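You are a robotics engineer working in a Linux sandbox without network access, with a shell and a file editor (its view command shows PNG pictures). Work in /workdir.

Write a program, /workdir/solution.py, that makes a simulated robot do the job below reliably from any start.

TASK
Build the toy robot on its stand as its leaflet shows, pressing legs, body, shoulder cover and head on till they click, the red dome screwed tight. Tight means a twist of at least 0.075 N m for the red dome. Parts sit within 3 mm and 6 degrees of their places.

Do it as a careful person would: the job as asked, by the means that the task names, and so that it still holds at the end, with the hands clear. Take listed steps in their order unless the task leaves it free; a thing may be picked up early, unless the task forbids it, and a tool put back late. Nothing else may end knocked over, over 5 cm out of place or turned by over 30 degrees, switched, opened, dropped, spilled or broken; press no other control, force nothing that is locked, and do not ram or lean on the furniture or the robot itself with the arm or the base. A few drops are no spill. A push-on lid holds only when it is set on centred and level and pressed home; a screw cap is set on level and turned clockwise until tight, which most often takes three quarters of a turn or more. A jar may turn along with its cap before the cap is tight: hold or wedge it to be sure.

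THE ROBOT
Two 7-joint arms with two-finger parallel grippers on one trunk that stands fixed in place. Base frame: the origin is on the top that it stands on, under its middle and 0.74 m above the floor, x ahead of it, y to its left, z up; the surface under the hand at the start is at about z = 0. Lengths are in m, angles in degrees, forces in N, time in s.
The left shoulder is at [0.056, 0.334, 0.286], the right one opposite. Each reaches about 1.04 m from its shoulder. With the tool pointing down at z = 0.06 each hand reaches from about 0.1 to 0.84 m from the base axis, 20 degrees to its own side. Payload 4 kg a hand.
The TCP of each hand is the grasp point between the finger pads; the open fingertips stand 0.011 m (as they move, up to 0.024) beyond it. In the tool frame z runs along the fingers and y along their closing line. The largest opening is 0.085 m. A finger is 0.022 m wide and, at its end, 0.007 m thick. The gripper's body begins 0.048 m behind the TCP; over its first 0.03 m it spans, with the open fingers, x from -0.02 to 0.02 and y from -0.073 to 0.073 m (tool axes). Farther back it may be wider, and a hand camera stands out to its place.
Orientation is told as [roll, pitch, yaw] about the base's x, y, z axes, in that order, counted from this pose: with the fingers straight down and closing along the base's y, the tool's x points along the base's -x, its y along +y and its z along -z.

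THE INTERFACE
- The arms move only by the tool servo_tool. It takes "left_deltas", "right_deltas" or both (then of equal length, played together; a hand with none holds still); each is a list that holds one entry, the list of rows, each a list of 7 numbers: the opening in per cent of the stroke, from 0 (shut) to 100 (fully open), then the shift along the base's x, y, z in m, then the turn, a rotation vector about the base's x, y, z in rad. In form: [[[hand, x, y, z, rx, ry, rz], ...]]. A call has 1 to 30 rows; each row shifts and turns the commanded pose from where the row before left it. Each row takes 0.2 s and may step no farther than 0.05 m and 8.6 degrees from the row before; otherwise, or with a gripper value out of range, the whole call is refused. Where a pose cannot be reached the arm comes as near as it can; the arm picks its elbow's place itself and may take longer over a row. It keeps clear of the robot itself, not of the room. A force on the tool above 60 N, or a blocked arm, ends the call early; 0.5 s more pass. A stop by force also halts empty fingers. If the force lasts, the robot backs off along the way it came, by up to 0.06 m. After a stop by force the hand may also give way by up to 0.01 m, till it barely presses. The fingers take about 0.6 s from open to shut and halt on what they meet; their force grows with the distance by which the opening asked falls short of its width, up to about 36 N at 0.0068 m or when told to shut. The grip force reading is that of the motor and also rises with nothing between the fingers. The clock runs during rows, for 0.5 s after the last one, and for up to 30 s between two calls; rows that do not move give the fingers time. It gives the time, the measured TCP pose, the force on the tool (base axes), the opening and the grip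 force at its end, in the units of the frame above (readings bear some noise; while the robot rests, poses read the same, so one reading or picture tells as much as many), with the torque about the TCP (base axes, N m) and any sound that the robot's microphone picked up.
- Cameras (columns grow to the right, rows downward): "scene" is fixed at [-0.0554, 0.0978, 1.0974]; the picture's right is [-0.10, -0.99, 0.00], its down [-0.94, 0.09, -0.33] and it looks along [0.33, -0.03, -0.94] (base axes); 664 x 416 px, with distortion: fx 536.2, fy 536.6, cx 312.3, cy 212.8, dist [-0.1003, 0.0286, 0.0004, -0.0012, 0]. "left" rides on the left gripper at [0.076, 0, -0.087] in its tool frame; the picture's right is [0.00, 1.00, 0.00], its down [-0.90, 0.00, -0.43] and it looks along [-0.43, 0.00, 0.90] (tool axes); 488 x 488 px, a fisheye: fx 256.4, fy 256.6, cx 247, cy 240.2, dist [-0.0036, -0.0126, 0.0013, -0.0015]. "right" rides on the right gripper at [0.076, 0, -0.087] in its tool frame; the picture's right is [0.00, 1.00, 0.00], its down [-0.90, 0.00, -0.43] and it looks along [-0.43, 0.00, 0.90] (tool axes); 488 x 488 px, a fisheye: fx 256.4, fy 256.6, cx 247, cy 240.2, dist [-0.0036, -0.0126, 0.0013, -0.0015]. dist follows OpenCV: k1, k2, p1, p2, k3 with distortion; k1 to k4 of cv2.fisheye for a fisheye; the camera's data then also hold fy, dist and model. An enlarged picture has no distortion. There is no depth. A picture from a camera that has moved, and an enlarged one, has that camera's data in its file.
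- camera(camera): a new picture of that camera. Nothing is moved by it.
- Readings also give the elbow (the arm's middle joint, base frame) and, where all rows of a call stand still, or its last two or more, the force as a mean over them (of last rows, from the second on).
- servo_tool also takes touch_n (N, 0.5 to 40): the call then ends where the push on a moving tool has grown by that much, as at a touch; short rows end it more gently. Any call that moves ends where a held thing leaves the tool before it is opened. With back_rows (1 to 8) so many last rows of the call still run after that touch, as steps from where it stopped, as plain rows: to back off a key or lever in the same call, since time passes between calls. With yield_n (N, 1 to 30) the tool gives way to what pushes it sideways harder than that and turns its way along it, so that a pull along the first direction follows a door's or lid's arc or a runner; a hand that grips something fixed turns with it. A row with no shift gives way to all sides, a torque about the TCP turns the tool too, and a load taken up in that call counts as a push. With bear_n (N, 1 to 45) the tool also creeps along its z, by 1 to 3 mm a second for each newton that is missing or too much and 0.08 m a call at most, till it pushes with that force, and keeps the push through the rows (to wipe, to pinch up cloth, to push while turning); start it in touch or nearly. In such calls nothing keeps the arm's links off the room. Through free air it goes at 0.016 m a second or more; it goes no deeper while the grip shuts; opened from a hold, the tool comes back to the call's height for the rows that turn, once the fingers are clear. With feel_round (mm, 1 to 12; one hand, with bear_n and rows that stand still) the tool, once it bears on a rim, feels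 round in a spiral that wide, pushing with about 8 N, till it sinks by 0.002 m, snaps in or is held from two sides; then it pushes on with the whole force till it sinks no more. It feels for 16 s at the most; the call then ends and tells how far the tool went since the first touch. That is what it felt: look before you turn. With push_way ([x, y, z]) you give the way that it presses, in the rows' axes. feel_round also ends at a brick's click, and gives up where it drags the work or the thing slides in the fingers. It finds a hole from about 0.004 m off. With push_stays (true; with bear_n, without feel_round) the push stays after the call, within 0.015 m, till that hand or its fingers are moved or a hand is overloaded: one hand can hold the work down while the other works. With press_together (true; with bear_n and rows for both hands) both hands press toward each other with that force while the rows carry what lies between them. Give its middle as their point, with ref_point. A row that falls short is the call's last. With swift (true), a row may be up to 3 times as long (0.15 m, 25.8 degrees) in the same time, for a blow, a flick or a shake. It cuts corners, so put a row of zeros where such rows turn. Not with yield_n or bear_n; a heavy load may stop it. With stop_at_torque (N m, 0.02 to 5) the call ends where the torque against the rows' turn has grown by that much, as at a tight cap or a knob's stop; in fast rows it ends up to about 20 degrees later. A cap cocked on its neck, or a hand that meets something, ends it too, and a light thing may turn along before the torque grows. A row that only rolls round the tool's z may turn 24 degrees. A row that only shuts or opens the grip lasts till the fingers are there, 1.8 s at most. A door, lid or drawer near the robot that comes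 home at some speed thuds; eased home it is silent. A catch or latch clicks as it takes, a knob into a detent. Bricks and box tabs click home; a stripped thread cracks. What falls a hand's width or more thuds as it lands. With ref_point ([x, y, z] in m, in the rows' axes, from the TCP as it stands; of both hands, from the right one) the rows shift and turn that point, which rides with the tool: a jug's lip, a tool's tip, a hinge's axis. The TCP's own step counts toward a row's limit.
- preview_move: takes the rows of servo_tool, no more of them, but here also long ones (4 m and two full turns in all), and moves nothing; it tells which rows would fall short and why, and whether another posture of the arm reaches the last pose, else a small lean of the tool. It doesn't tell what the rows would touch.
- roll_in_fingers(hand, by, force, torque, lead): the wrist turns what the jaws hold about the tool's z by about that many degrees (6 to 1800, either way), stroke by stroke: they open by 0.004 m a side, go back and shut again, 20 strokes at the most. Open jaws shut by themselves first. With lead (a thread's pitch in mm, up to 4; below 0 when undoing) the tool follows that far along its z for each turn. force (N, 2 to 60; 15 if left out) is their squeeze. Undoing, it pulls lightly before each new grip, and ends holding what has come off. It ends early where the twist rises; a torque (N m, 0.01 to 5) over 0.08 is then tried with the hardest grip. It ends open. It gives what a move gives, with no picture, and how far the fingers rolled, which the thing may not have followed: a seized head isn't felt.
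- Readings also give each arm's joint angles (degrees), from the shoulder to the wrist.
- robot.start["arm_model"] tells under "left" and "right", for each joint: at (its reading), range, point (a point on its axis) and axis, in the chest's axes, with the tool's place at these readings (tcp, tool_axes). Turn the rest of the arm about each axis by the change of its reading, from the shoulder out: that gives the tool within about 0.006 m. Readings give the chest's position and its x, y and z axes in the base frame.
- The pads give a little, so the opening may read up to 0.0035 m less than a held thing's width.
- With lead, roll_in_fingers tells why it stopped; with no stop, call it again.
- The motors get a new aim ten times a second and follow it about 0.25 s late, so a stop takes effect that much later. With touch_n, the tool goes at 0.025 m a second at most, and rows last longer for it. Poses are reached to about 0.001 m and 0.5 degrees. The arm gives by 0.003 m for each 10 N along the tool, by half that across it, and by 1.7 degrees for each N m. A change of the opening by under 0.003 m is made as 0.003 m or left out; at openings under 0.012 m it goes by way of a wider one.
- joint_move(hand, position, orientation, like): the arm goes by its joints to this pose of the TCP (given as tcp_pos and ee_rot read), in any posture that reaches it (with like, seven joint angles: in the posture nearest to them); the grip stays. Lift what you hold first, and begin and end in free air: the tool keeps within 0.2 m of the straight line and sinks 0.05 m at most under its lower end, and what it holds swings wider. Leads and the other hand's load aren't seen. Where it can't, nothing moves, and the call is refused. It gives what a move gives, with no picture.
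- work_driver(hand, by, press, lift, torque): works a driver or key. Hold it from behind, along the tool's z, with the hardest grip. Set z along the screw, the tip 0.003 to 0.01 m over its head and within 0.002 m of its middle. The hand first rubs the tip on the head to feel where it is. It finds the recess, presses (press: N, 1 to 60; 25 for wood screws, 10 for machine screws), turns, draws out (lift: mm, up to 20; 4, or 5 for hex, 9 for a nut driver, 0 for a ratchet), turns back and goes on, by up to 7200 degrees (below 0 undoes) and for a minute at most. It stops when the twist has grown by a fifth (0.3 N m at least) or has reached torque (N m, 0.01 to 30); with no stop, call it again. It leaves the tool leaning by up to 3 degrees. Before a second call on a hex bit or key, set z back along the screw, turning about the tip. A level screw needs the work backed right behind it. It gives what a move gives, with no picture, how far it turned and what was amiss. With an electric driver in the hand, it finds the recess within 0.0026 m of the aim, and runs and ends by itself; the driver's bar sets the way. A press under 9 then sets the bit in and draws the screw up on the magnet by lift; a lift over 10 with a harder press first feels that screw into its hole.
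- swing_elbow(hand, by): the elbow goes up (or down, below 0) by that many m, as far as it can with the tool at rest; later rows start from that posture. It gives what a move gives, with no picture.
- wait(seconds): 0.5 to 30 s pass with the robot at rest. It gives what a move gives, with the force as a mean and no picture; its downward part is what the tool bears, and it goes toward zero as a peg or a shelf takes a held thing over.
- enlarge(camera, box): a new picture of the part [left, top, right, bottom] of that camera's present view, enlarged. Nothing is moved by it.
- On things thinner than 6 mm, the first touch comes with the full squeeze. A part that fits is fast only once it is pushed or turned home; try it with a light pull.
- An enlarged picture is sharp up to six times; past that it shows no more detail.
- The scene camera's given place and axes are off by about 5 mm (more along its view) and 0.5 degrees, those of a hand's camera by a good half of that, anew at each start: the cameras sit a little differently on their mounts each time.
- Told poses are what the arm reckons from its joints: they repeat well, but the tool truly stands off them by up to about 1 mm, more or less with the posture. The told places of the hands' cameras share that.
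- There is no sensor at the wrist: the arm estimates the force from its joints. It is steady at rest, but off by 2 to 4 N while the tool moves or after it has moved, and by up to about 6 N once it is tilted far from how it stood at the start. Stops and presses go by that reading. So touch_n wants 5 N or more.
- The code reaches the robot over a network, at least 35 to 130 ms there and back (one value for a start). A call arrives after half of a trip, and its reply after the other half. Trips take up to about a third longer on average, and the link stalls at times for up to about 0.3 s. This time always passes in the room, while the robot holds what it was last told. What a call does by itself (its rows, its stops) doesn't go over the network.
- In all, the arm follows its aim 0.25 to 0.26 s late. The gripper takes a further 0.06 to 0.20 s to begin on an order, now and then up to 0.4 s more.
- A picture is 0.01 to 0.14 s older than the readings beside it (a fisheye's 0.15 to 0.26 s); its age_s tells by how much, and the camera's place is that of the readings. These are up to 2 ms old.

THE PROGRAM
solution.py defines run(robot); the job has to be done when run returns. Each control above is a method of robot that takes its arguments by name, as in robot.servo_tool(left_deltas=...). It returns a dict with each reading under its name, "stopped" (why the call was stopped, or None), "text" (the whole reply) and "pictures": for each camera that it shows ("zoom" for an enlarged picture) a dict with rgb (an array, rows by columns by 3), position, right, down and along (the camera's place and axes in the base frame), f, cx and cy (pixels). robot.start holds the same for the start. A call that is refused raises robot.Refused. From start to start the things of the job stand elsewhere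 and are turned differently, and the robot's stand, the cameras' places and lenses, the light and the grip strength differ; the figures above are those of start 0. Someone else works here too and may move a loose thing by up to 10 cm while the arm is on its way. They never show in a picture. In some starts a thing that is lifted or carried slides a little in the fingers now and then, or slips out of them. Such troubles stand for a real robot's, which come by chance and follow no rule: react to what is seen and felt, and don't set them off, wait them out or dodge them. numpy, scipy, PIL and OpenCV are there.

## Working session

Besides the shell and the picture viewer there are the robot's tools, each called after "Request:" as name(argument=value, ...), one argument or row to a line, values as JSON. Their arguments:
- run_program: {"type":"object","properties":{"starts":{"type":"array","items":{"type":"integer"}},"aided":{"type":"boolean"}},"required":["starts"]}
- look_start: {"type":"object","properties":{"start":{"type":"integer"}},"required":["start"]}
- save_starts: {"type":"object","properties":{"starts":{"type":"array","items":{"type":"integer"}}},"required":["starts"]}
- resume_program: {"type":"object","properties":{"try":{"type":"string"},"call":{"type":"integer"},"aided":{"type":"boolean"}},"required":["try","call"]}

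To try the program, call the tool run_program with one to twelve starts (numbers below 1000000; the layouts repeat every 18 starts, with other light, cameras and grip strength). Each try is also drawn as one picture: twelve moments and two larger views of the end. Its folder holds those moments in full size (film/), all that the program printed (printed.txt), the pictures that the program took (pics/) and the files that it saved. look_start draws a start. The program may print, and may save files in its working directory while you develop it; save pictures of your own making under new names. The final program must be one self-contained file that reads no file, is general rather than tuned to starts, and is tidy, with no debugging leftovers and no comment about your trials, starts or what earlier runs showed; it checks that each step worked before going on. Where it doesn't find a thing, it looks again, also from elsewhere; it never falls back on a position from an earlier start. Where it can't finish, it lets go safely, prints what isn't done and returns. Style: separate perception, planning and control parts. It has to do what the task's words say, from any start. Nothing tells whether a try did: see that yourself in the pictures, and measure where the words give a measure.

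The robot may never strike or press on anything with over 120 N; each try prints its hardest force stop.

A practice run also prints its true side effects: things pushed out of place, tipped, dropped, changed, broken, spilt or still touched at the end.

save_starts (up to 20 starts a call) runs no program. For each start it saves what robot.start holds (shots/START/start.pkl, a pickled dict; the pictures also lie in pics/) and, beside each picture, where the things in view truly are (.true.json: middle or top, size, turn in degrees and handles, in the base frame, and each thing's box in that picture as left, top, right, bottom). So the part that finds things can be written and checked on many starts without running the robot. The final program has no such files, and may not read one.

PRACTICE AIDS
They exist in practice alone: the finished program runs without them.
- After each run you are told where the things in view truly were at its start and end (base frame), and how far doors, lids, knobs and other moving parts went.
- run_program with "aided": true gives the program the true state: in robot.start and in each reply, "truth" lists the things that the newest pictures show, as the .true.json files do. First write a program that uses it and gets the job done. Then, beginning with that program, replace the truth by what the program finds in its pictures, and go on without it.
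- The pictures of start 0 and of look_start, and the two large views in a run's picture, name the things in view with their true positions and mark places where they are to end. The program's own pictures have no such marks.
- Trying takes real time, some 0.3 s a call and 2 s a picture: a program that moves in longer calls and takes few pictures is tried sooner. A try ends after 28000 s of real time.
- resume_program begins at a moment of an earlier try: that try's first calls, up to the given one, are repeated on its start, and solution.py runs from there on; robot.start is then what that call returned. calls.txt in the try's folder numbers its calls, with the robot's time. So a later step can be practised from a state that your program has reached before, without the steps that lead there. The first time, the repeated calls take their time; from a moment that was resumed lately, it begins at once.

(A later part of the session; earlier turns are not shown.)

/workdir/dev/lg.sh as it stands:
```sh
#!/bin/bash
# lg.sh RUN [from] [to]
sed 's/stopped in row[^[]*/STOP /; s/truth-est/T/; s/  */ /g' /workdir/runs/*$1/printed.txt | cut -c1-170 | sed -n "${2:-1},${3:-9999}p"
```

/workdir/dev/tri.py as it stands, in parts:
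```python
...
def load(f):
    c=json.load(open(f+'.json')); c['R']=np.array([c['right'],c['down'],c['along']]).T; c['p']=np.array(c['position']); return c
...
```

```bash
cd /workdir/dev; sed -n 140,446p c_search.py
```

```text
    for view, chosen in zip(views, used):
        for rows in np.array_split(np.nonzero(chosen)[0], chosen.sum() // 2000 + 1):
            seen = np.float32(inverse(view.camera) @ T[rows])
            R, p = np.ascontiguousarray(seen[:, :3, :3].transpose(0, 2, 1)), seen[:, None, :3, 3]
            aspect = ((-(R * p).sum(2) - np.float32(shape.middle)) @ sketches.ways).argmax(1)
            points, tangents = sketches.places[aspect, :edges] @ R + p, sketches.tangents[aspect, :edges] @ R
            plane = points[..., :2] / points[..., 2:]
            along = tangents[..., :2] - plane * tangents[..., 2:]
            bearing = np.rint(np.arctan2(along[..., 1], along[..., 0]) * (BEARINGS / np.pi)).astype(np.int32) % BEARINGS
            points = sketches.patches[aspect, :patches] @ R + p
            colours = view.chart.read(BEARINGS + sketches.colours[aspect, :patches],
                                      view.chart.cells(points[..., :2] / points[..., 2:]))
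            total[rows] += view.chart.read(bearing, view.chart.cells(plane)).mean(1) * (0.25 + 0.75 * colours.mean(1))
    return (total + 0.1) / (used.sum(0) + 0.5)


def jiggled(shape, T, shift, degrees, random, level=False):
    """The poses, each shifted and turned about the shape's middle at random; level ones stay level."""
    centres = carry(T, [shape.middle])[..., 0, :]
    size = random.uniform(0.15, 1.3, centres.shape[:-1] + (2,))
    R = rot(random.normal(size=centres.shape) * np.radians(degrees) * size[..., :1] * (EZ if level else 1))
    moved = centres + random.normal(size=centres.shape) * shift * size[..., 1:] * (1 - EZ if level else 1)
    return pose(R, moved - (R @ centres[..., None])[..., 0]) @ T


def anneal(shape, T, rate, random, level, rounds=10, tries=20):
    """Lets each pose climb to the best rating near it; gives the poses and ratings, the best first."""
    rows = np.arange(len(T))
    for shift in np.geomspace(0.004, 0.0009, rounds):
        trials = np.repeat(T[:, None], tries, 1)
        trials[:, 1:] = jiggled(shape, trials[:, 1:], shift, np.degrees(2.4 * shift / shape.size), random, level)
        ratings = rate(trials.reshape(-1, 4, 4)).reshape(len(T), tries)
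        T, best = trials[rows, ratings.argmax(1)], ratings.max(1)
    order = np.argsort(-best)
    return T[order], best[order]


def apart(shape, T, others):
    """How far the shape at the pose T is from lying as at each of the other poses (m)."""
    probes = np.array([shape.low, shape.high, (shape.low[0], shape.high[1], shape.high[2])])
    if not shape.turns:
        probes = probes * EZ
    mine = carry(T @ shape.likenesses(360), probes)
    return np.linalg.norm(carry(others, probes)[..., None, :, :] - mine, axis=-1).max(-1).min(-1)


def distinct(shape, T, count, gap, crowd):
    """The first poses that differ by the gap, with at most a crowd of them on one spot."""
    centres, kept = carry(T, [shape.middle])[:, 0], []
    left = np.ones(len(T), bool)
    while left.any() and len(kept) < count:
        kept.append(left.argmax())
        near = np.linalg.norm(centres - centres[kept[-1]], axis=1) < 0.35 * shape.size
        if near[kept].sum() < crowd:
            near[near] = apart(shape, T[kept[-1]], T[near]) < gap
        left &= ~near
    return T[kept]


def lookalikes(shape, T):
    """The poses in which the shape's main piece fills about the same room."""
    main = shape.pieces[0]
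    pivot = shape.middle if main.circular else main.centre
    turns = Rotation.create_group('O').as_matrix()
    turns = turns[(np.abs(np.log(np.abs(turns) @ main.half / main.half)) < 0.15).all(1)]
    return distinct(shape, T @ pose(turns, pivot - turns @ pivot), 8, 0.003, 8)


def evidence(shape, T, views, blockers):
    """The share of the expected edges and colours that the views show, and the sum of what speaks for the pose."""
    found = expected = coloured = faces = 0.0
    for view in views:
        outline = Outline(shape, T, view, blockers)
        if len(outline) > 3:
            found += outline.match(view.mount.doubt)[1] @ outline.weight
            expected += outline.weight.sum()
            index, square = shape.facing(carry(inverse(T), [view.eye])[0])
            if len(index):
                points = carry(T, shape.patches['place'][index])
                cells, shown = cells_of(view, points)
                square = square * (shown & ~view.blocked(points, blockers))
                coloured += view.chart.read(BEARINGS + shape.patches['colour'][index], cells) @ square
                faces += square.sum()
    share = found / (expected + 8) * (0.25 + 0.75 * (coloured + 0.5) / (faces + 0.5))
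    return share, (found - 0.3 * expected - 2.0 * (faces - coloured)) * shape.step


class Thing:
    """A thing of some kind, where it is believed to be."""

    def __init__(self, kind, T, share=1.0):
        self.kind, self.shape, self.pose, self.share = kind, SHAPES[kind], T, share

    @property
    def boxes(self):
        return self.shape.boxes.at(self.pose)

    @property
    def middle(self):
        return carry(self.pose, [self.shape.middle])[0]

    @property
    def hull(self):
        return carry(self.pose, self.shape.hull)

    def become(self, found):
        self.pose, self.share = found.pose, found.share


def boxes_of(things):
    return Boxes.join(thing.boxes for thing in things)


def lattice(low, high, pitch):
    """Points on the table between two corners."""
    x, y = np.meshgrid(np.arange(low[0], high[0], pitch), np.arange(low[1], high[1], pitch))
    return np.stack([x, y, 0 * x], -1)


def top_heights(points, fixed):
    """The heights of the highest of the upright boxes over each point, or of the table."""
    tops = fixed.frames[:, 2, 3] + fixed.halves[:, 2]
    over = fixed.grown(EZ).distances(points) < 0
    return np.max(over * tops, -1, initial=0.0)


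def tinted(views, points, colour):
    """The share of the views that show this colour at each point."""
    total, count = np.zeros((2,) + points.shape[:-1])
    for view in views:
        cells, shown = cells_of(view, points)
        total, count = total + shown * view.chart.read(BEARINGS + colour, cells), count + shown
    return total / np.maximum(count, 1)


def busy(views, points, radius, known, past_cloths):
    """How clearly edges of crossing bearings, not those of the known boxes, lie within the radius of each point."""
    best = np.zeros(len(points))
    for view in views:
        chart, (cells, shown) = view.chart, cells_of(view, points)
        explained = chart.hidden | chart.covered(view, known) | (chart.maps[BEARINGS + CLOTH] > 127) * past_cloths
        layers = chart.maps[:BEARINGS] * (1 - cv2.dilate(explained.astype(np.uint8), disc(4)))
        window = np.ones((2 * int(radius * CHART_F / view.eye[2]) + 1,) * 2)
        near = np.array([cv2.dilate(cv2.blur(layer, (5, 5)), window) for layer in layers])
        best = np.maximum(best, shown * np.minimum(near, np.roll(near, BEARINGS // 2, 0)).max(0).ravel()[cells] / 255)
    return best


def plates_of(things):
    """The boards without their holders."""
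    return Boxes.join(SHAPES['board'].boxes.at(thing.pose) for thing in things if thing.kind.endswith('board'))


def solids_of(things):
    """All boxes but those of the boards' plates."""
    return Boxes.join(thing.boxes[int(thing.kind.endswith('board')):] for thing in things)


def cores_of(things):
    """The room in which no part can be."""
    return Boxes.join([plates_of(things), boxes_of(thing for thing in things if thing.kind in (*COUNTS, 'stand'))])


def level_guesses(kind, views, low, high, random):
    """Poses in which a furnishing of this kind could stand between two corners of the table."""
    spots, (rest, yaw, spread) = lattice(low, high, 0.008).reshape(-1, 3), FURNISHINGS[kind]
    spots = spots[tinted(views, spots, SHAPES[kind].pieces[0].colour) > 0.5]
    count = 60000 if len(spots) else 0
    return pose(turn(EZ, yaw + random.uniform(-spread, spread, count)), random.choice(spots, count)) @ rest


def upright_guesses(views, low, high, others, effort):
    """A round part standing at every spot where edges show."""
    spots = lattice(low, high, 0.002).reshape(-1, 3)
    spots = spots + top_heights(spots, plates_of(others))[:, None] * EZ
    parts = boxes_of(other for other in others if other.kind in COUNTS)
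    return pose(p=spots[busy(views, spots + 0.03 * EZ, 0.015, parts, effort == 1) > 0.25])


def loose_guesses(kind, views, low, high, others, random, effort):
    """Poses in which a part could lie, going by its colour; only a greater effort looks beside the cloths."""
    shape, spots = SHAPES[kind], lattice(low, high, 0.004)
    colour, reach = shape.pieces[0].colour, 0.3 * shape.size * (kind == 'collar')
    likely = np.max([tinted(views, spots + (x, y, z), colour) for z in (0.015, 0.035)
                     for x, y in {(0, 0), (reach, 0), (0, reach)}], 0) > 0.3
    spots = spots[likely]
    spots = spots[busy(views, spots + 0.015 * EZ, 0.35 * shape.size, solids_of(others), effort == 1) > 0.25]
    spots = spots[cores_of(others).distances(spots + 0.015 * EZ).min(1, initial=1.0) > 0]
    rests, margins = (np.array(column) for column in zip(*shape.rests))
    odds = (np.minimum(margins, 40) + 10) * np.where(rests[:, 2, 2] > 0.99, 3, 1)
    count = effort * min(60000, 250 * len(spots))
    spots = random.choice(spots, count) + random.uniform(-0.002, 0.002, (count, 3)) * (1 - EZ)
    leans = rot(random.normal(size=(count, 3)) * (0.22, 0.22, 0) * (random.random((count, 1)) < 0.5))
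    T = pose(turn(EZ, random.uniform(0, 360, count)) @ leans, spots) @ random.choice(rests, count, p=odds / odds.sum())
    floor = top_heights(spots, plates_of(others)) * np.where(angle(leans) > 4, random.random(count), 1)
    return shifted(T, (floor - carry(T, shape.hull)[..., 2].min(1))[:, None] * EZ)


def resting(kind):
    """What is known beforehand of the pose of a thing of this kind that is roughly placed."""
    return belief((0.01, 0.01, 1e-6), (1e-4, 1e-4, 10.0)) if kind in FURNISHINGS else belief(0.01, 15.0)


def best_fits(kind, T, views, others, random, count, chains, rivals=()):
    """Refines the likeliest of the poses; gives the best of them and of the rivals that overlap nothing else."""
    shape, level, blockers = SHAPES[kind], kind in FURNISHINGS, boxes_of(others)
    cores = cores_of(others)

    def rate(poses, detail=1.0, most=4):
        lowest = carry(poses, shape.hull)[..., 2].min(1)
        return resemblance(shape, poses, views, detail, most) * ramp(lowest, -0.012, -0.003)

    def free(poses, boxes):
        return shape.boxes.at(poses).gap(boxes, 0.001) > -0.004

    for detail, most, keep in ((0.3, 1, 50 * chains), (1.0, 4, 15 * chains)):
        T = T[np.argsort(-rate(T, detail, most))[:keep]] if len(T) else T
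    T = distinct(shape, T[free(T, cores)], chains, 0.012, 10)
    if not len(T):
        return list(rivals)
    T = distinct(shape, anneal(shape, T, rate, random, level, 8, 14)[0], 3 * count + 3, 0.008, 3)
    if kind == 'stand' or not level:
        T = np.concatenate([lookalikes(shape, each) for each in T])
        T = T[T[:, 2, 2] > 0.99] if level else T
    fits = []
    T = distinct(shape, anneal(shape, T, rate, random, level)[0], 4 * count + 4, 0.004, 5)
    for each in [*T, *(rival.pose for rival in rivals)]:
        near = [view for view in views if cells_of(view, carry(each, shape.hull))[1].any()]
        each = fit(shape, each, near, blockers, 0.002, resting(kind))[0]
        fits.append((evidence(shape, each, near, blockers), each))
    found = []
    for (share, _), each in sorted(fits, key=lambda entry: -entry[0][1]):
        if len(found) < count and free(each, Boxes.join([cores, boxes_of(found)])):
            found.append(Thing(kind, each, share))
    return found


def seek(kind, views, low, high, others, random, count=1):
    """Finds up to so many things of a kind between two corners of the table, trying harder if it is in doubt."""
    if kind in FURNISHINGS:
        return best_fits(kind, level_guesses(kind, views, low, high, random), views, others, random, count, 100)
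    found = []
    for effort in (1, 4):
        T = [loose_guesses(kind, views, low, high, others, random, effort)]
        if not SHAPES[kind].turns:
            T.append(upright_guesses(views, low, high, others, effort))
        found = best_fits(kind, np.concatenate(T), views, others, random, count, 60 * effort + 30 * count, found)
        if sum(thing.share > SURE.get(kind, 0.45) for thing in found) == count:
            break
    return found


def calibrate(things, views, spreads):
    """Moves the cameras on their mounts, and the things with them, until all views agree."""
    mounts, starts = list(dict.fromkeys(view.mount for view in views)), [thing.pose for thing in things]
    unknowns = mounts + views + things
    columns = dict(zip(unknowns, np.arange(6 * len(unknowns)).reshape(-1, 6)))
    for spread in spreads:
        normal, pull = np.zeros((6 * len(unknowns),) * 2), np.zeros(6 * len(unknowns))
        priors = ([(belief((0.0025, 0.0025, 0.005), 0.3), mount.offset, np.eye(4), np.zeros(3)) for mount in mounts]
                  + [(belief(0.0004, 0.05), view.sag, np.eye(4), np.zeros(3)) for view in views]
                  + [(resting(thing.kind), thing.pose, start, thing.middle) for thing, start in zip(things, starts)])
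        for own, (prior, now, expected, centre) in zip(columns.values(), priors):
            normal[np.ix_(own, own)], pull[own] = prior, prior @ step_between(now, expected, centre)
        for thing in things:
            blockers = boxes_of(other for other in things if other is not thing)
            for outline in (Outline(thing.shape, thing.pose, view, blockers) for view in views):
                if len(outline) > 3:
                    view, (rows, misses, _) = outline.view, outline.equations(spread, thing.middle)
                    R = view.camera[:3, :3]
                    lens = -np.c_[rows[:, :3] @ R, np.cross(outline.points - view.eye, rows[:, :3]) @ R]
                    rows, own = np.c_[lens, lens, rows], np.r_[columns[view.mount], columns[view], columns[thing]]
                    normal[np.ix_(own, own)] += rows.T @ rows
                    pull[own] += rows.T @ misses
        steps = dict(zip(unknowns, np.linalg.solve(normal, pull).reshape(-1, 6)))
        for mount in mounts:
            mount.offset, mount.doubt = mount.offset @ nudged(np.eye(4), steps[mount], np.zeros(3)), 0.0005
        for view in views:
            view.sag = view.sag @ nudged(np.eye(4), steps[view], np.zeros(3))
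        for thing in things:
            thing.pose = nudged(thing.pose, steps[thing], thing.middle)


def find_boards(views, random):
    """The two boards with their holders; the cameras are calibrated on them."""
    def weight(board):
        return evidence(board.shape, board.pose, views, NOTHING)[1]

    plates = seek('board', views, (0.15, -0.4), (0.45, 0.95), [], random, 2)
    calibrate(plates, views, np.geomspace(0.012, 0.0006, 12))
    options = [[max((Thing(kind, plate.pose @ flip) for flip in plate.shape.likenesses()), key=weight)
                for kind, plate in zip(('post board', 'slot board'), order)] for order in (plates, plates[::-1])]
    boards = max(options, key=lambda option: sum(map(weight, option)))
    calibrate(boards, views, np.geomspace(0.003, 0.0005, 5))
    return [board for board in boards if evidence(board.shape, board.pose, views, NOTHING)[0] > 0.3]


def find_cloths(views, low, high, things):
    """Upright boxes round the room that the cloths may take, going by their outlines in the views."""
    pitch = 0.012
    spots = lattice(np.subtract(low, 0.15), np.add(high, 0.15), pitch).reshape(-1, 3)
    heights = np.zeros(len(spots))
    for z in np.arange(0.01, 0.075, 0.015):
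        cloth = tinted(views, spots + z * EZ, CLOTH) > 0.6
        heights[cloth & (heights > z - 0.011) & (boxes_of(things).distances(spots + z * EZ).min(1) > 0.006)] = z + 0.01
    spots, heights = spots[heights > 0], heights[heights > 0]
    return Boxes(pose(p=spots + heights[:, None] * EZ / 2), np.c_[np.full((len(spots), 2), pitch / 2), heights / 2])
```

```bash
cd /workdir; ls runs | tail -5; ls runs/*023*/ | head -30; ls start0/pics
```

```text
020_start0
021_start0
022_start0
023_start0
024_start0
calls.txt
film
film.png
pics
printed.txt
solution.py
state_1172.pkl
state_1232.pkl
state_1317.pkl
state_1384.pkl
state_1443.pkl
v137_examine.pkl
v138_take.pkl
v139_hold.pkl
v140_hold.pkl
v141_host.pkl
v142_hold.pkl
v143_host.pkl
v144_seated.pkl
v145_examine.pkl
v146_examine.pkl
v147_take.pkl
v148_hold.pkl
v149_hold.pkl
v150_host.pkl
v151_hold.pkl
v152_host.pkl
v153_seated.pkl
v154_examine.pkl
v155_take.pkl
000_left.json
000_left.png
000_right.json
000_right.png
000_scene.json
000_scene.png
```

View /workdir/start0/pics/000_scene.png

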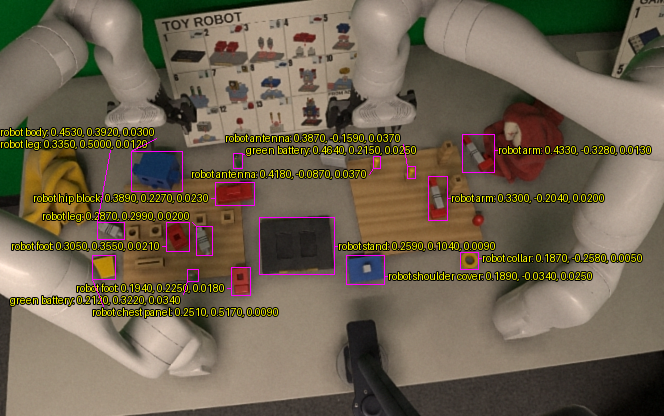

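```bash
cd /workdir/dev; cat /tmp/e3.py; (./lg.sh 012_start0; ./lg.sh 015_start0; ./lg.sh 023_start0) | grep -E "take|host|probe|press|seated" | awk '{ $1="";$2=""; print}' | sed -E 's/tilt [0-9.]+ yaw.*//; s/sight.*//; s/\[[^]]*\] \[[^]]*\] share/sh/' | cut -c1-90 | head -120
```

```text
def run(robot):
    B=Builder(robot); h=B.crew.hands['left']; head=B.fitted['head'][0]
    def tell(r):
        v=h.call(robot.camera,camera='scene'); v=h.call(robot.camera,camera='left')
        tr={x['name']:x for x in v['truth']}
        print(r.get('stopped'), r.get('fingers rolled'), r.get('strokes'), r.get('heard'), (h.tool[:3,3]*1000), h.reading('ee_rot'), h.width, [(k[6:10],tr[k]['centre'],tr[k]['yaw'],tr[k]['tilt']) for k in tr if k in ('robot stand','robot head','red dome','robot body')])
    h.opening=0.0; tell(h.rest())
    h.set_opening(0.03)
    t=h.tool; goal=pose(align(t[:3,2],-EZ)@t[:3,:3],np.r_[carry(head.pose,[(0,0,0.045)])[0][:2],t[2,3]-0.002]); h.settle(goal); tell(h.rest())
    for tq in (0.11,0.11,0.15,0.2,0.3,0.45):
        tell(h.call(robot.roll_in_fingers,hand='left',by=1500 if tq<0.12 else 30,force=15,torque=tq,lead=1.0))
  take leg 28 3 sh 0.74 T [0.36 0.15 0.25] 
  take leg 32 3 sh 0.68 T [-0.7 0.21 0.32] 
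  host foot 35 2 sh 0.58 T [0.8 1.19 1.98] 
  host foot 37 1 sh 0.39 T [0.17 0.78 0.02] 
  probe 0 0 True [ 0.25 -0.05 2.44] entry 11.0 
  press None [0.55 1.15 0.14] [-1.9 -5.1 30.9]
  seated leg 38 3 sh 0.74 T [-0.4 0.29 -0.68] 
  take hip 40 3 sh 0.75 T [-0.57 -0.02 -0.63] 
  host leg 43 2 sh 0.53 T [-0.13 0.36 -0.3 ] 
  host leg 44 2 sh 0.62 T [-0.17 -0.07 -0.26] 
  host leg 46 1 sh 0.30 T [-0.15 0.33 -0.4 ] 
  host leg 47 1 sh 0.43 T [-0.24 0.06 -0.55] 
  probe 0 0 True [0.51 0.44 1.46] entry 11.0 
  press None [0.51 1.14 1.06] [-0.4 -0.1 12.8]
  seated hip 48 3 sh 0.77 T [-0.32 -0.13 -0.77] 
  take body 50 3 sh 0.76 T [ 0.1 -0.52 -1.27] 
  host hip 53 2 sh 0.76 T [-1.32 0.07 -0.46] 
  host hip 55 1 sh 0.76 T [-1.37 -0.01 -0.49] 
  probe 0 0 True [-0.2 0.03 1.25] entry 10.0 
  press None [ 0.6 -0.67 -0.75] [ 1.6 3.3 28.9]
  seated body 56 3 sh 0.78 T [-1.71 -0.46 -0.12] 
  take battery 58 3 sh 0.62 T [-0.43 -0.11 -1.29] 
  host body 61 2 sh 0.74 T [-0.17 -0.6 -0.63] 
  host body 63 1 sh 0.69 T [-0.21 -0.64 -0.66] 
  probe 0 0 False [ 0.15 0.42 19.17] entry 50.0 
  seated battery 64 3 sh 0.23 T [-1.01 0.06 13.61] 
  take battery 66 3 sh 0.62 T [-0.49 -0.16 -1.23] 
  host body 69 2 sh 0.76 T [ 0.78 -0.12 -0.52] 
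  host body 71 1 sh 0.71 T [ 0.71 -0.07 -0.72] 
  probe 0 0 False [-0.1 0.22 19.36] entry 50.0 
  seated battery 72 3 sh 0.29 T [ 0.46 0.78 12.32] 
  take panel 74 3 sh 0.81 T [-0.17 -0.96 0.01] 
  host slot board 77 2 sh 0.45
  host slot board 79 1 sh 0.42
  probe 0 0 True [ 0.06 0.32 16.88] entry 16.5 
  probe 0.8 0 True [-0.74 0.32 16.68] entry 16.5 
  probe -0.8 0 True [ 1.06 0.02 16.68] entry 16.5 
  probe 0.4 0.7 True [-0.94 -0.98 15.18] entry 16.5 
  probe -0.4 -0.7 True [ 1.06 0.72 16.88] entry 16.5 
  probe -0.4 0.7 True [ 0.66 -0.08 16.78] entry 16.5 
  probe 0.4 -0.7 False [ 0.06 -0.08 7.08] entry 16.5 
  seated panel 80 3 sh 0.81 T [-0.65 0.01 -0.29] 
  take panel 82 3 sh 0.79 T [-0.56 -0.04 0.59] 
  host body 85 2 sh 0.60 T [-1.33 -0.46 -1.07] 
  host body 87 1 sh 0.58 T [-1.33 -0.41 -0.86] 
  probe 0 0 False [ 0.09 0.24 19.98] entry 28.0 
  seated panel 88 3 sh 0.41 T [-0.79 -0.58 -0.49] 
  take cover 90 3 sh 0.73 T [-0.19 -0.13 -1.33] 
  host body 93 2 sh 0.66 T [-0.42 -0.65 -0.98] 
  host body 95 1 sh 0.55 T [-0.43 -0.68 -0.98] 
  probe 0 0 True [-0.28 -0.15 0.52] entry 8.0 
  press None [ 1.02 -0.85 -1.38] [-1.8 5.2 31.3]
  seated cover 96 3 sh 0.63 T [-0.54 -0.13 -1.06] 
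  take arm 98 3 sh 0.68 T [-0.94 0.28 -0.26] 
  take arm 102 3 sh 0.71 T [-0.52 0.25 -1.45] 
  take arm 106 3 sh 0.66 T [-0.88 0.03 -1.17] 
  take arm 110 3 sh 0.67 T [-0. -0.28 -0.95] 
  take arm 114 2 sh 0.70 T [-1.29 -0.49 -1.54] 
  take arm 118 3 sh 0.70 T [ 0.16 -0.87 -0.55] 
  take arm 98 3 sh 0.65 T [-1.17 -0.05 -0.71] 
  take arm 102 3 sh 0.63 T [ 0.6 -0.12 -0.36] 
  host post board 105 2 sh 0.60
  host post board 107 1 sh 0.58
  probe 0 0 True [ 0.07 -0.46 14.04] entry 14.0 
  probe 0.8 0 False [ 1.37 -0.16 0.44] entry 14.0 
  seated arm 108 3 sh 0.62 T [ 0.12 -1.54 -0.41] 
  take arm 110 3 sh 0.61 T [-0.32 -1.05 -1.24] 
  host body 113 2 sh 0.55 T [-0.27 -0.44 -0.76] 
  host body 115 1 sh 0.40 T [-0.27 -0.44 -0.76] 
  probe 0 0 True [-0.05 0. -0.68] entry 14.0 
  seated arm 116 3 sh 0.62 T [-1.04 -0.55 -1.29] 
  take arm 118 3 sh 0.67 T [-0.25 -1.15 -0.99] 
  take arm 122 3 sh 0.65 T [-0.89 -1.7 -0.55] 
  host post board 125 2 sh 0.57
  host post board 127 1 sh 0.57
  probe 0 0 True [ 0.25 -0.9 1.12] entry 14.0 
  press None [ 0.25 -1. 0.92] [-1. 5. 14.3]
  seated arm 128 3 sh 0.62 T [ 0.38 -0.81 -0.19] 
  take arm 130 3 sh 0.61 T [ 0.22 -0.73 -0.75] 
  host body 133 2 sh 0.59 T [-0.12 -0.63 -0.77] 
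  host body 135 1 sh 0.47 T [-0.13 -0.63 -0.69] 
  probe 0 0 True [-0.31 -0.3 0.77] entry 14.0 
  seated arm 136 3 sh 0.64 T [ 0.09 -0.69 -0.96] 
  take collar 138 3 sh 0.66 T [-0.66 -0.06 -1.32] 
  host cover 141 2 sh 0.61 T [ 0.33 -0.59 -0.93] 
  host cover 143 1 sh 0.55 T [ 0.33 -0.58 -0.91] 
  probe 0 0 False [-0.1 -0.02 5.1 ] entry 22.0 
  seated collar 144 3 sh 0.71 T [-0.08 -0.44 -1.54] 
  take head 147 3 sh 0.70 T [ 0.51 -0.08 -0.9 ] 
  host cover 150 2 sh 0.57 T [-0.36 0.36 -0.29] 
  host cover 152 1 sh 0.45 T [-0.37 0.38 -0.34] 
  probe 0 0 True [-0.36 -0.04 8.03] entry 12.0 
  press None [ 0.34 1.06 -0.77] [-0.7 -4.2 29. ]
  seated head 153 3 sh 0.69 T [-0.55 0.24 -0.93] 
  take dome 155 3 sh 0.61 T [-0.47 0.37 -1.08] 
  host head 158 2 sh 0.74 T [ 0.37 -0.83 -1.11] 
  host head 160 1 sh 0.68 T [ 0.36 -0.78 -1.15] 
  probe 0 0 True [ 0.33 -0.81 3.65] entry 8.5 
  seated dome 161 3 sh 0.69 T [ 0.02 -0.7 -1.13] 
  take antenna 163 3 sh 0.57 T [-0.2 -0.31 0.39] 
  host head 166 2 sh 0.66 T [-0.29 -0.1 -1.07] 
  host head 168 1 sh 0.71 T [-0.2 -0.09 -0.94] 
  probe 0 0 False [ 0.14 0.6 -2.48] entry 10.0 
  seated antenna 169 3 sh 0.57 T [ 0.01 -0.42 -0.9 ] 
  take antenna 171 3 sh 0.61 T [ 0.03 -0.48 -0.67] 
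  host head 174 2 sh 0.70 T [-0.13 -0.32 -1.32] 
  host head 176 1 sh 0.71 T [-0.16 -0.3 -1.28] 
  probe 0 0 True [-0.03 1.06 7.49] entry 10.0 
  probe 0.8 0 True [ 1.07 -0.34 7.49] entry 10.0 
  probe -0.8 0 True [ 0.27 -0.04 7.49] entry 10.0 
  probe 0.4 0.7 True [0.57 0.06 7.59] entry 10.0 
  probe -0.4 -0.7 True [ 0.27 -0.64 7.59] entry 10.0 
  probe -0.4 0.7 True [-0.03 0.06 7.39] entry 10.0 
  probe 0.4 -0.7 True [ 1.47 -1.14 7.39] entry 10.0 
  probe 1.6 0 True [1.67 0.06 7.29] entry 10.0 
  probe -1.6 0 True [-1.23 -0.44 7.29] entry 10.0 
  probe 1.2 0.7 True [1.07 0.76 7.59] entry 10.0 
  probe -1.2 -0.7 True [-0.73 -1.24 7.39] entry 10.0 
  probe -1.2 0.7 True [-0.33 -0.14 7.39] entry 10.0 
  probe 1.2 -0.7 True [ 1.57 -0.04 7.39] entry 10.0 
```

```bash
cd /workdir/dev; ./lg.sh 023_start0 | sed -n '/===== antenna/,$p' | head -24 | cut -c1-150; cat e_grasps.py | sed -n 5,80p
```

```text
[1384 2056s] ===== antenna cpu 21
[1392 2068s] examine antenna 162 2 [-1.86 -0.55 0.71] [ -5.67 -4.57 -155.13] share 0.62 T [ 0.89 1.11 -0.01] tilt 0 yaw -87.0
[1403 2080s] take antenna 163 3 [ 1.09 1.42 -0.4 ] [ 1.68 -1.44 -0.01] share 0.57 T [-0.2 -0.31 0.39] tilt 0 yaw -87.0 left tilt 9 w 12
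[1408 2086s] gripped 0.012 0.012 35.4
[1411 2089s] hold antenna 164 [-0.83 0.05 -0.49] [ 0.39 -4.6 -0.07] share 0.51 T [ 0.28 -0.89 -0.37] tilt 1 yaw -87.0
[1412 2092s] placing head [266.98 82.06 216.77] drop 0 tilt 10
[1422 2100s] hold antenna 165 [-0.09 -0.41 -0.07] [ 0.17 -0.06 -0.03] share 0.49 T [-0.59 -0.59 -0.28] tilt 1 yaw -42.0
[1422 2100s] host head 166 2 [-1.35 0.32 0.92] [ 0.47 -0.72 -5.01] share 0.66 T [-0.29 -0.1 -1.07] tilt 2 yaw -97.0
[1427 2104s] hold antenna 167 [ 0.06 -0.28 0.03] [-0.06 -0.43 0.01] share 0.44 T [-0.53 -0.71 -0.05] tilt 1 yaw -47.0
[1427 2104s] host head 168 1 [-0.09 -0. -0.13] [ 0.39 -0.48 -0.18] share 0.71 T [-0.2 -0.09 -0.94] tilt 2 yaw -97.0
[1431 2110s] probe 0 0 False [ 0.14 0.6 -2.48] entry 10.0 sight [ 0.07 0.57 -0.82] [2.3 1.1 3.9]
[1443 2120s] seated antenna 169 3 [-0.47 -1.02 -2.3 ] [ 1.9 -1.37 -0.13] share 0.57 T [ 0.01 -0.42 -0.9 ] tilt 2 yaw -47.0
[1443 2120s] ===== antenna cpu 26
[1451 2134s] examine antenna 170 2 [-1.48 1.47 0.06] [ -1.11 2.17 -160.24] share 0.65 T [ 1.16 -1.13 0.37] tilt 0 yaw -87.0
[1462 2153s] take antenna 171 3 [ 1.13 -0.65 1.04] [-0.89 -1.32 0.02] share 0.61 T [ 0.03 -0.48 -0.67] tilt 0 yaw -87.0 left tilt 2 w 12
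[1467 2159s] gripped 0.0115 0.012 36.1
[1470 2162s] hold antenna 172 [-0.63 -0.46 -0.41] [ 0.46 -0.45 0. ] share 0.47 T [-0.37 -0.19 -0.23] tilt 1 yaw -87.0
[1472 2175s] placing head [268.58 125.53 218.18] drop 0 tilt 0
[1482 2183s] hold antenna 173 [-0.55 0.77 -0.32] [-0.03 -0.28 -0. ] share 0.51 T [-0.68 -0.56 -0.63] tilt 1 yaw 86.0
[1482 2183s] host head 174 2 [-0.07 0.23 0.37] [ 0.38 -0.05 0.24] share 0.70 T [-0.13 -0.32 -1.32] tilt 2 yaw -96.0
[1487 2187s] hold antenna 175 [ 0. -0. 0.] [ 0.02 -0.35 -0. ] share 0.47 T [-0.51 -0.81 -0.73] tilt 2 yaw 87.0
[1487 2187s] host head 176 1 [ 0.04 -0.02 -0.04] [ 0.19 -0.01 0.01] share 0.71 T [-0.16 -0.3 -1.28] tilt 2 yaw -96.0
[1491 2192s] probe 0 0 True [-0.03 1.06 7.49] entry 10.0 sight [ 0.41 0.16 -0.9 ] [ 2.1 -0.6 1.7]
[1495 2196s] probe 0.8 0 True [ 1.07 -0.34 7.49] entry 10.0 sight [ 0.41 0.16 -0.9 ] [ 2.5 -0.7 2.3]
# ======================================================================================================================

PLAY = 0.008
HALF_TURN = pose(turn(EZ, np.array([0.0, 180.0])))


class Grasps:
    """The ways to hold a shape: tool poses in its frame, in groups of one orientation, and how poor each hold is."""

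    def __init__(self, shape):
        rows, eye = [], np.eye(3)
        ways = [(axis, degrees) for axis in ((0, 1, 2) if shape.turns in (1, 2) else (0,))
                for degrees in np.arange(0.0, 360 if shape.turns in (1, 2) else 181, 15)]
        for group, (axis, degrees) in enumerate(ways):
            z = turn(eye[axis], degrees) @ eye[axis - 1]
            holds = self.holds(shape, axis, np.array([np.cross(eye[axis], z), eye[axis], z]).T)
            rows += [(group, *hold) for hold in self.thinned(shape, holds)]
        self.groups, self.tools, self.widths, self.centres, self.spreads, self.flaws = map(np.array, zip(*rows))

    @staticmethod
    def thinned(shape, holds):
        """The best of the holds that are not too near each other and in which only the pads touch the shape."""
        clear = np.zeros(len(holds), bool)
        tools, widths = np.array([hold[0] for hold in holds]), np.array([hold[1] for hold in holds])
        for width in np.unique(widths):
            hand = Boxes.join([finger_boxes(width + 0.004), PALM])
            clear[widths == width] = hand.at(tools[widths == width]).gap(shape.boxes, 0.002) > 0.0009
        kept, pitch = [], np.array([2.0, 1.0, 1.0]) * max(shape.size / 30, 1.9 * MM)
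        for k in np.argsort([hold[-1] for hold in holds]):
            if clear[k]:
                kept.append(holds[k])
                clear &= (np.abs((tools[:, :3, 3] - tools[k, :3, 3]) @ tools[k, :3, :3]) > pitch).any(1)
        return kept

    @staticmethod
    def faces(shape, axis, points):
        """How far the shape reaches to either side along an axis, on the lines through the points."""
        sides = np.full((2,) + points.shape[:-1], -1.0)
        for piece in (piece for piece in shape.pieces if piece.face is None):
            offset = np.abs(points - piece.centre) * (1 - np.eye(3)[axis])
            reach = np.where((offset <= piece.half).all(-1), piece.half[axis], -1.0)
            if piece.circular and axis < 2:
                reach = reach * np.sqrt(np.maximum(1 - (offset[..., 1 - axis] / piece.half[0]) ** 2, 0.3))
            if piece.bevel > 3 * MM:
                beyond = np.maximum(points[..., 2] - piece.centre[2] - piece.half[2] + piece.bevel, 0)
                reach = reach - piece.bevel + np.sqrt(np.maximum(piece.bevel ** 2 - beyond ** 2, 0))
            sides = np.maximum(sides, [reach - piece.centre[axis], reach + piece.centre[axis]])
        return sides

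    def holds(self, shape, axis, R):
        """Rows of: the tool's pose, the width, the middle and spread of the faces that the pads press, and the flaw."""
        outline, middle = shape.hull @ R, (shape.weight @ R)[0]
        count = int(np.abs(outline[:, 0] - middle).max() / (3 * MM)) + 2
        xs = middle + MM * np.arange(-3 * count - 13, 3 * count + 14)
        zs = np.arange(outline[:, 2].min() - 36 * MM, min(outline[:, 2].max(), outline[:, 2].min() + 0.05) + 0.008, MM)
        grid = np.stack(np.meshgrid(xs, zs, indexing='ij'), -1)
        windows = np.lib.stride_tricks.sliding_window_view
        sides = windows(self.faces(shape, axis, grid @ R[:, ::2].T), (27, 40), (1, 2))[:, ::3, ::2]
        tips = grid[13:-13:3, 37:-2:2]
        reach = sides.max((3, 4))
        pressed = (sides[..., 4:-4, 12:-4] > np.maximum(reach, -0.5)[..., None, None] - 0.6 * MM).all(0)
        offsets = MM * np.stack(np.meshgrid(np.arange(-9, 10), np.arange(-25, -1), indexing='ij'), -1).reshape(-1, 2)
        rows = []
        for i, j in zip(*np.nonzero((pressed.sum((2, 3)) > 14) & (reach.sum(0) < STROKE - PLAY - MM))):
            patch = offsets[pressed[i, j].ravel()]
            (across, back), width = patch.mean(0), round(reach[:, i, j].sum(), 4)
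            narrow, broad = np.sqrt(np.abs(np.linalg.eigvalsh(np.cov(patch.T))))
            tip = R @ (tips[i, j, 0], (reach[1, i, j] - reach[0, i, j]) / 2, tips[i, j, 1])
            centre, spread = tip + R @ (across, 0, back), np.hypot(narrow, broad) + MM
            flaw = (0.008 / spread + 0.001 / (narrow + MM) + np.linalg.norm(centre - shape.weight) / 0.04
                    + (across / 0.006) ** 2 + (min(back + 0.014, 0) / 0.008) ** 2 + 3 * max(0.0055 + back, 0) / 0.003)
            rows.append((pose(R, tip - R[:, 2] * tip_reach(width)), width, centre, spread, flaw))
        return [row for row in rows if row[-1] < 7.0]


grasps_of = functools.cache(Grasps)
```

```bash
cd /workdir/dev; python3 - <<'E'
import json,glob,pickle
seen=set()
for f in sorted(glob.glob('/workdir/shots/*/pics/*scene.true.json')+glob.glob('/workdir/shots/*/*scene.true.json'))[:12]:
    d=json.load(open(f))
    d=d if isinstance(d,list) else d.get('things',d)
    for x in d:
        if 'antenna' in x['name']: print({k:v for k,v in x.items() if k in('centre','size','tilt')})
s=pickle.load(open('/workdir/runs/023_start0/v169_seated.pkl','rb'))
print([ (x['name'],x['centre'],x['size']) for x in s['truth'] if 'ant' in x['name'] or 'head' in x['name'] or 'dome' in x['name']])
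E
python3 dv.py 023_start0 163,169 3 480
```

```text
{'centre': [0.418, -0.087, 0.037], 'size': [0.012, 0.012, 0.052], 'tilt': 0}
{'centre': [0.387, -0.159, 0.037], 'size': [0.012, 0.012, 0.052], 'tilt': 0}
{'centre': [0.41, 0.375, 0.037], 'size': [0.012, 0.012, 0.052], 'tilt': 0}
{'centre': [0.375, 0.305, 0.037], 'size': [0.012, 0.012, 0.052], 'tilt': 0}
{'centre': [0.414, -0.126, 0.037], 'size': [0.012, 0.012, 0.052], 'tilt': 0}
{'centre': [0.379, -0.197, 0.037], 'size': [0.012, 0.012, 0.052], 'tilt': 0}
{'centre': [0.41, 0.375, 0.037], 'size': [0.012, 0.012, 0.052], 'tilt': 0}
{'centre': [0.375, 0.305, 0.037], 'size': [0.012, 0.012, 0.052], 'tilt': 0}
{'centre': [0.41, 0.375, 0.037], 'size': [0.012, 0.012, 0.052], 'tilt': 0}
{'centre': [0.375, 0.305, 0.037], 'size': [0.012, 0.012, 0.052], 'tilt': 0}
{'centre': [0.41, -0.125, 0.037], 'size': [0.012, 0.012, 0.052], 'tilt': 0}
{'centre': [0.375, -0.195, 0.037], 'size': [0.012, 0.012, 0.052], 'tilt': 0}
{'centre': [0.36, -0.175, 0.037], 'size': [0.012, 0.012, 0.052], 'tilt': 0}
{'centre': [0.325, -0.245, 0.037], 'size': [0.012, 0.012, 0.052], 'tilt': 0}
{'centre': [0.423, 0.382, 0.037], 'size': [0.012, 0.012, 0.052], 'tilt': 0}
{'centre': [0.389, 0.311, 0.037], 'size': [0.012, 0.012, 0.052], 'tilt': 0}
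{'centre': [0.373, 0.323, 0.037], 'size': [0.012, 0.012, 0.052], 'tilt': 0}
{'centre': [0.337, 0.253, 0.037], 'size': [0.012, 0.012, 0.052], 'tilt': 0}
{'centre': [0.36, -0.175, 0.037], 'size': [0.012, 0.012, 0.052], 'tilt': 0}
{'centre': [0.325, -0.245, 0.037], 'size': [0.012, 0.012, 0.052], 'tilt': 0}
{'centre': [0.41, 0.375, 0.037], 'size': [0.012, 0.012, 0.052], 'tilt': 0}
{'centre': [0.375, 0.305, 0.037], 'size': [0.012, 0.012, 0.052], 'tilt': 0}
{'centre': [0.41, 0.375, 0.037], 'size': [0.012, 0.012, 0.052], 'tilt': 0}
{'centre': [0.375, 0.305, 0.037], 'size': [0.012, 0.012, 0.052], 'tilt': 0}
[('robot antenna', [0.418, -0.087, 0.037], [0.012, 0.012, 0.052]), ('robot antenna', [0.263, 0.081, 0.24], [0.012, 0.012, 0.052]), ('robot head', [0.266, 0.104, 0.211], [0.056, 0.042, 0.048]), ('red dome', [0.266, 0.103, 0.239], [0.023, 0.023, 0.024])]
```

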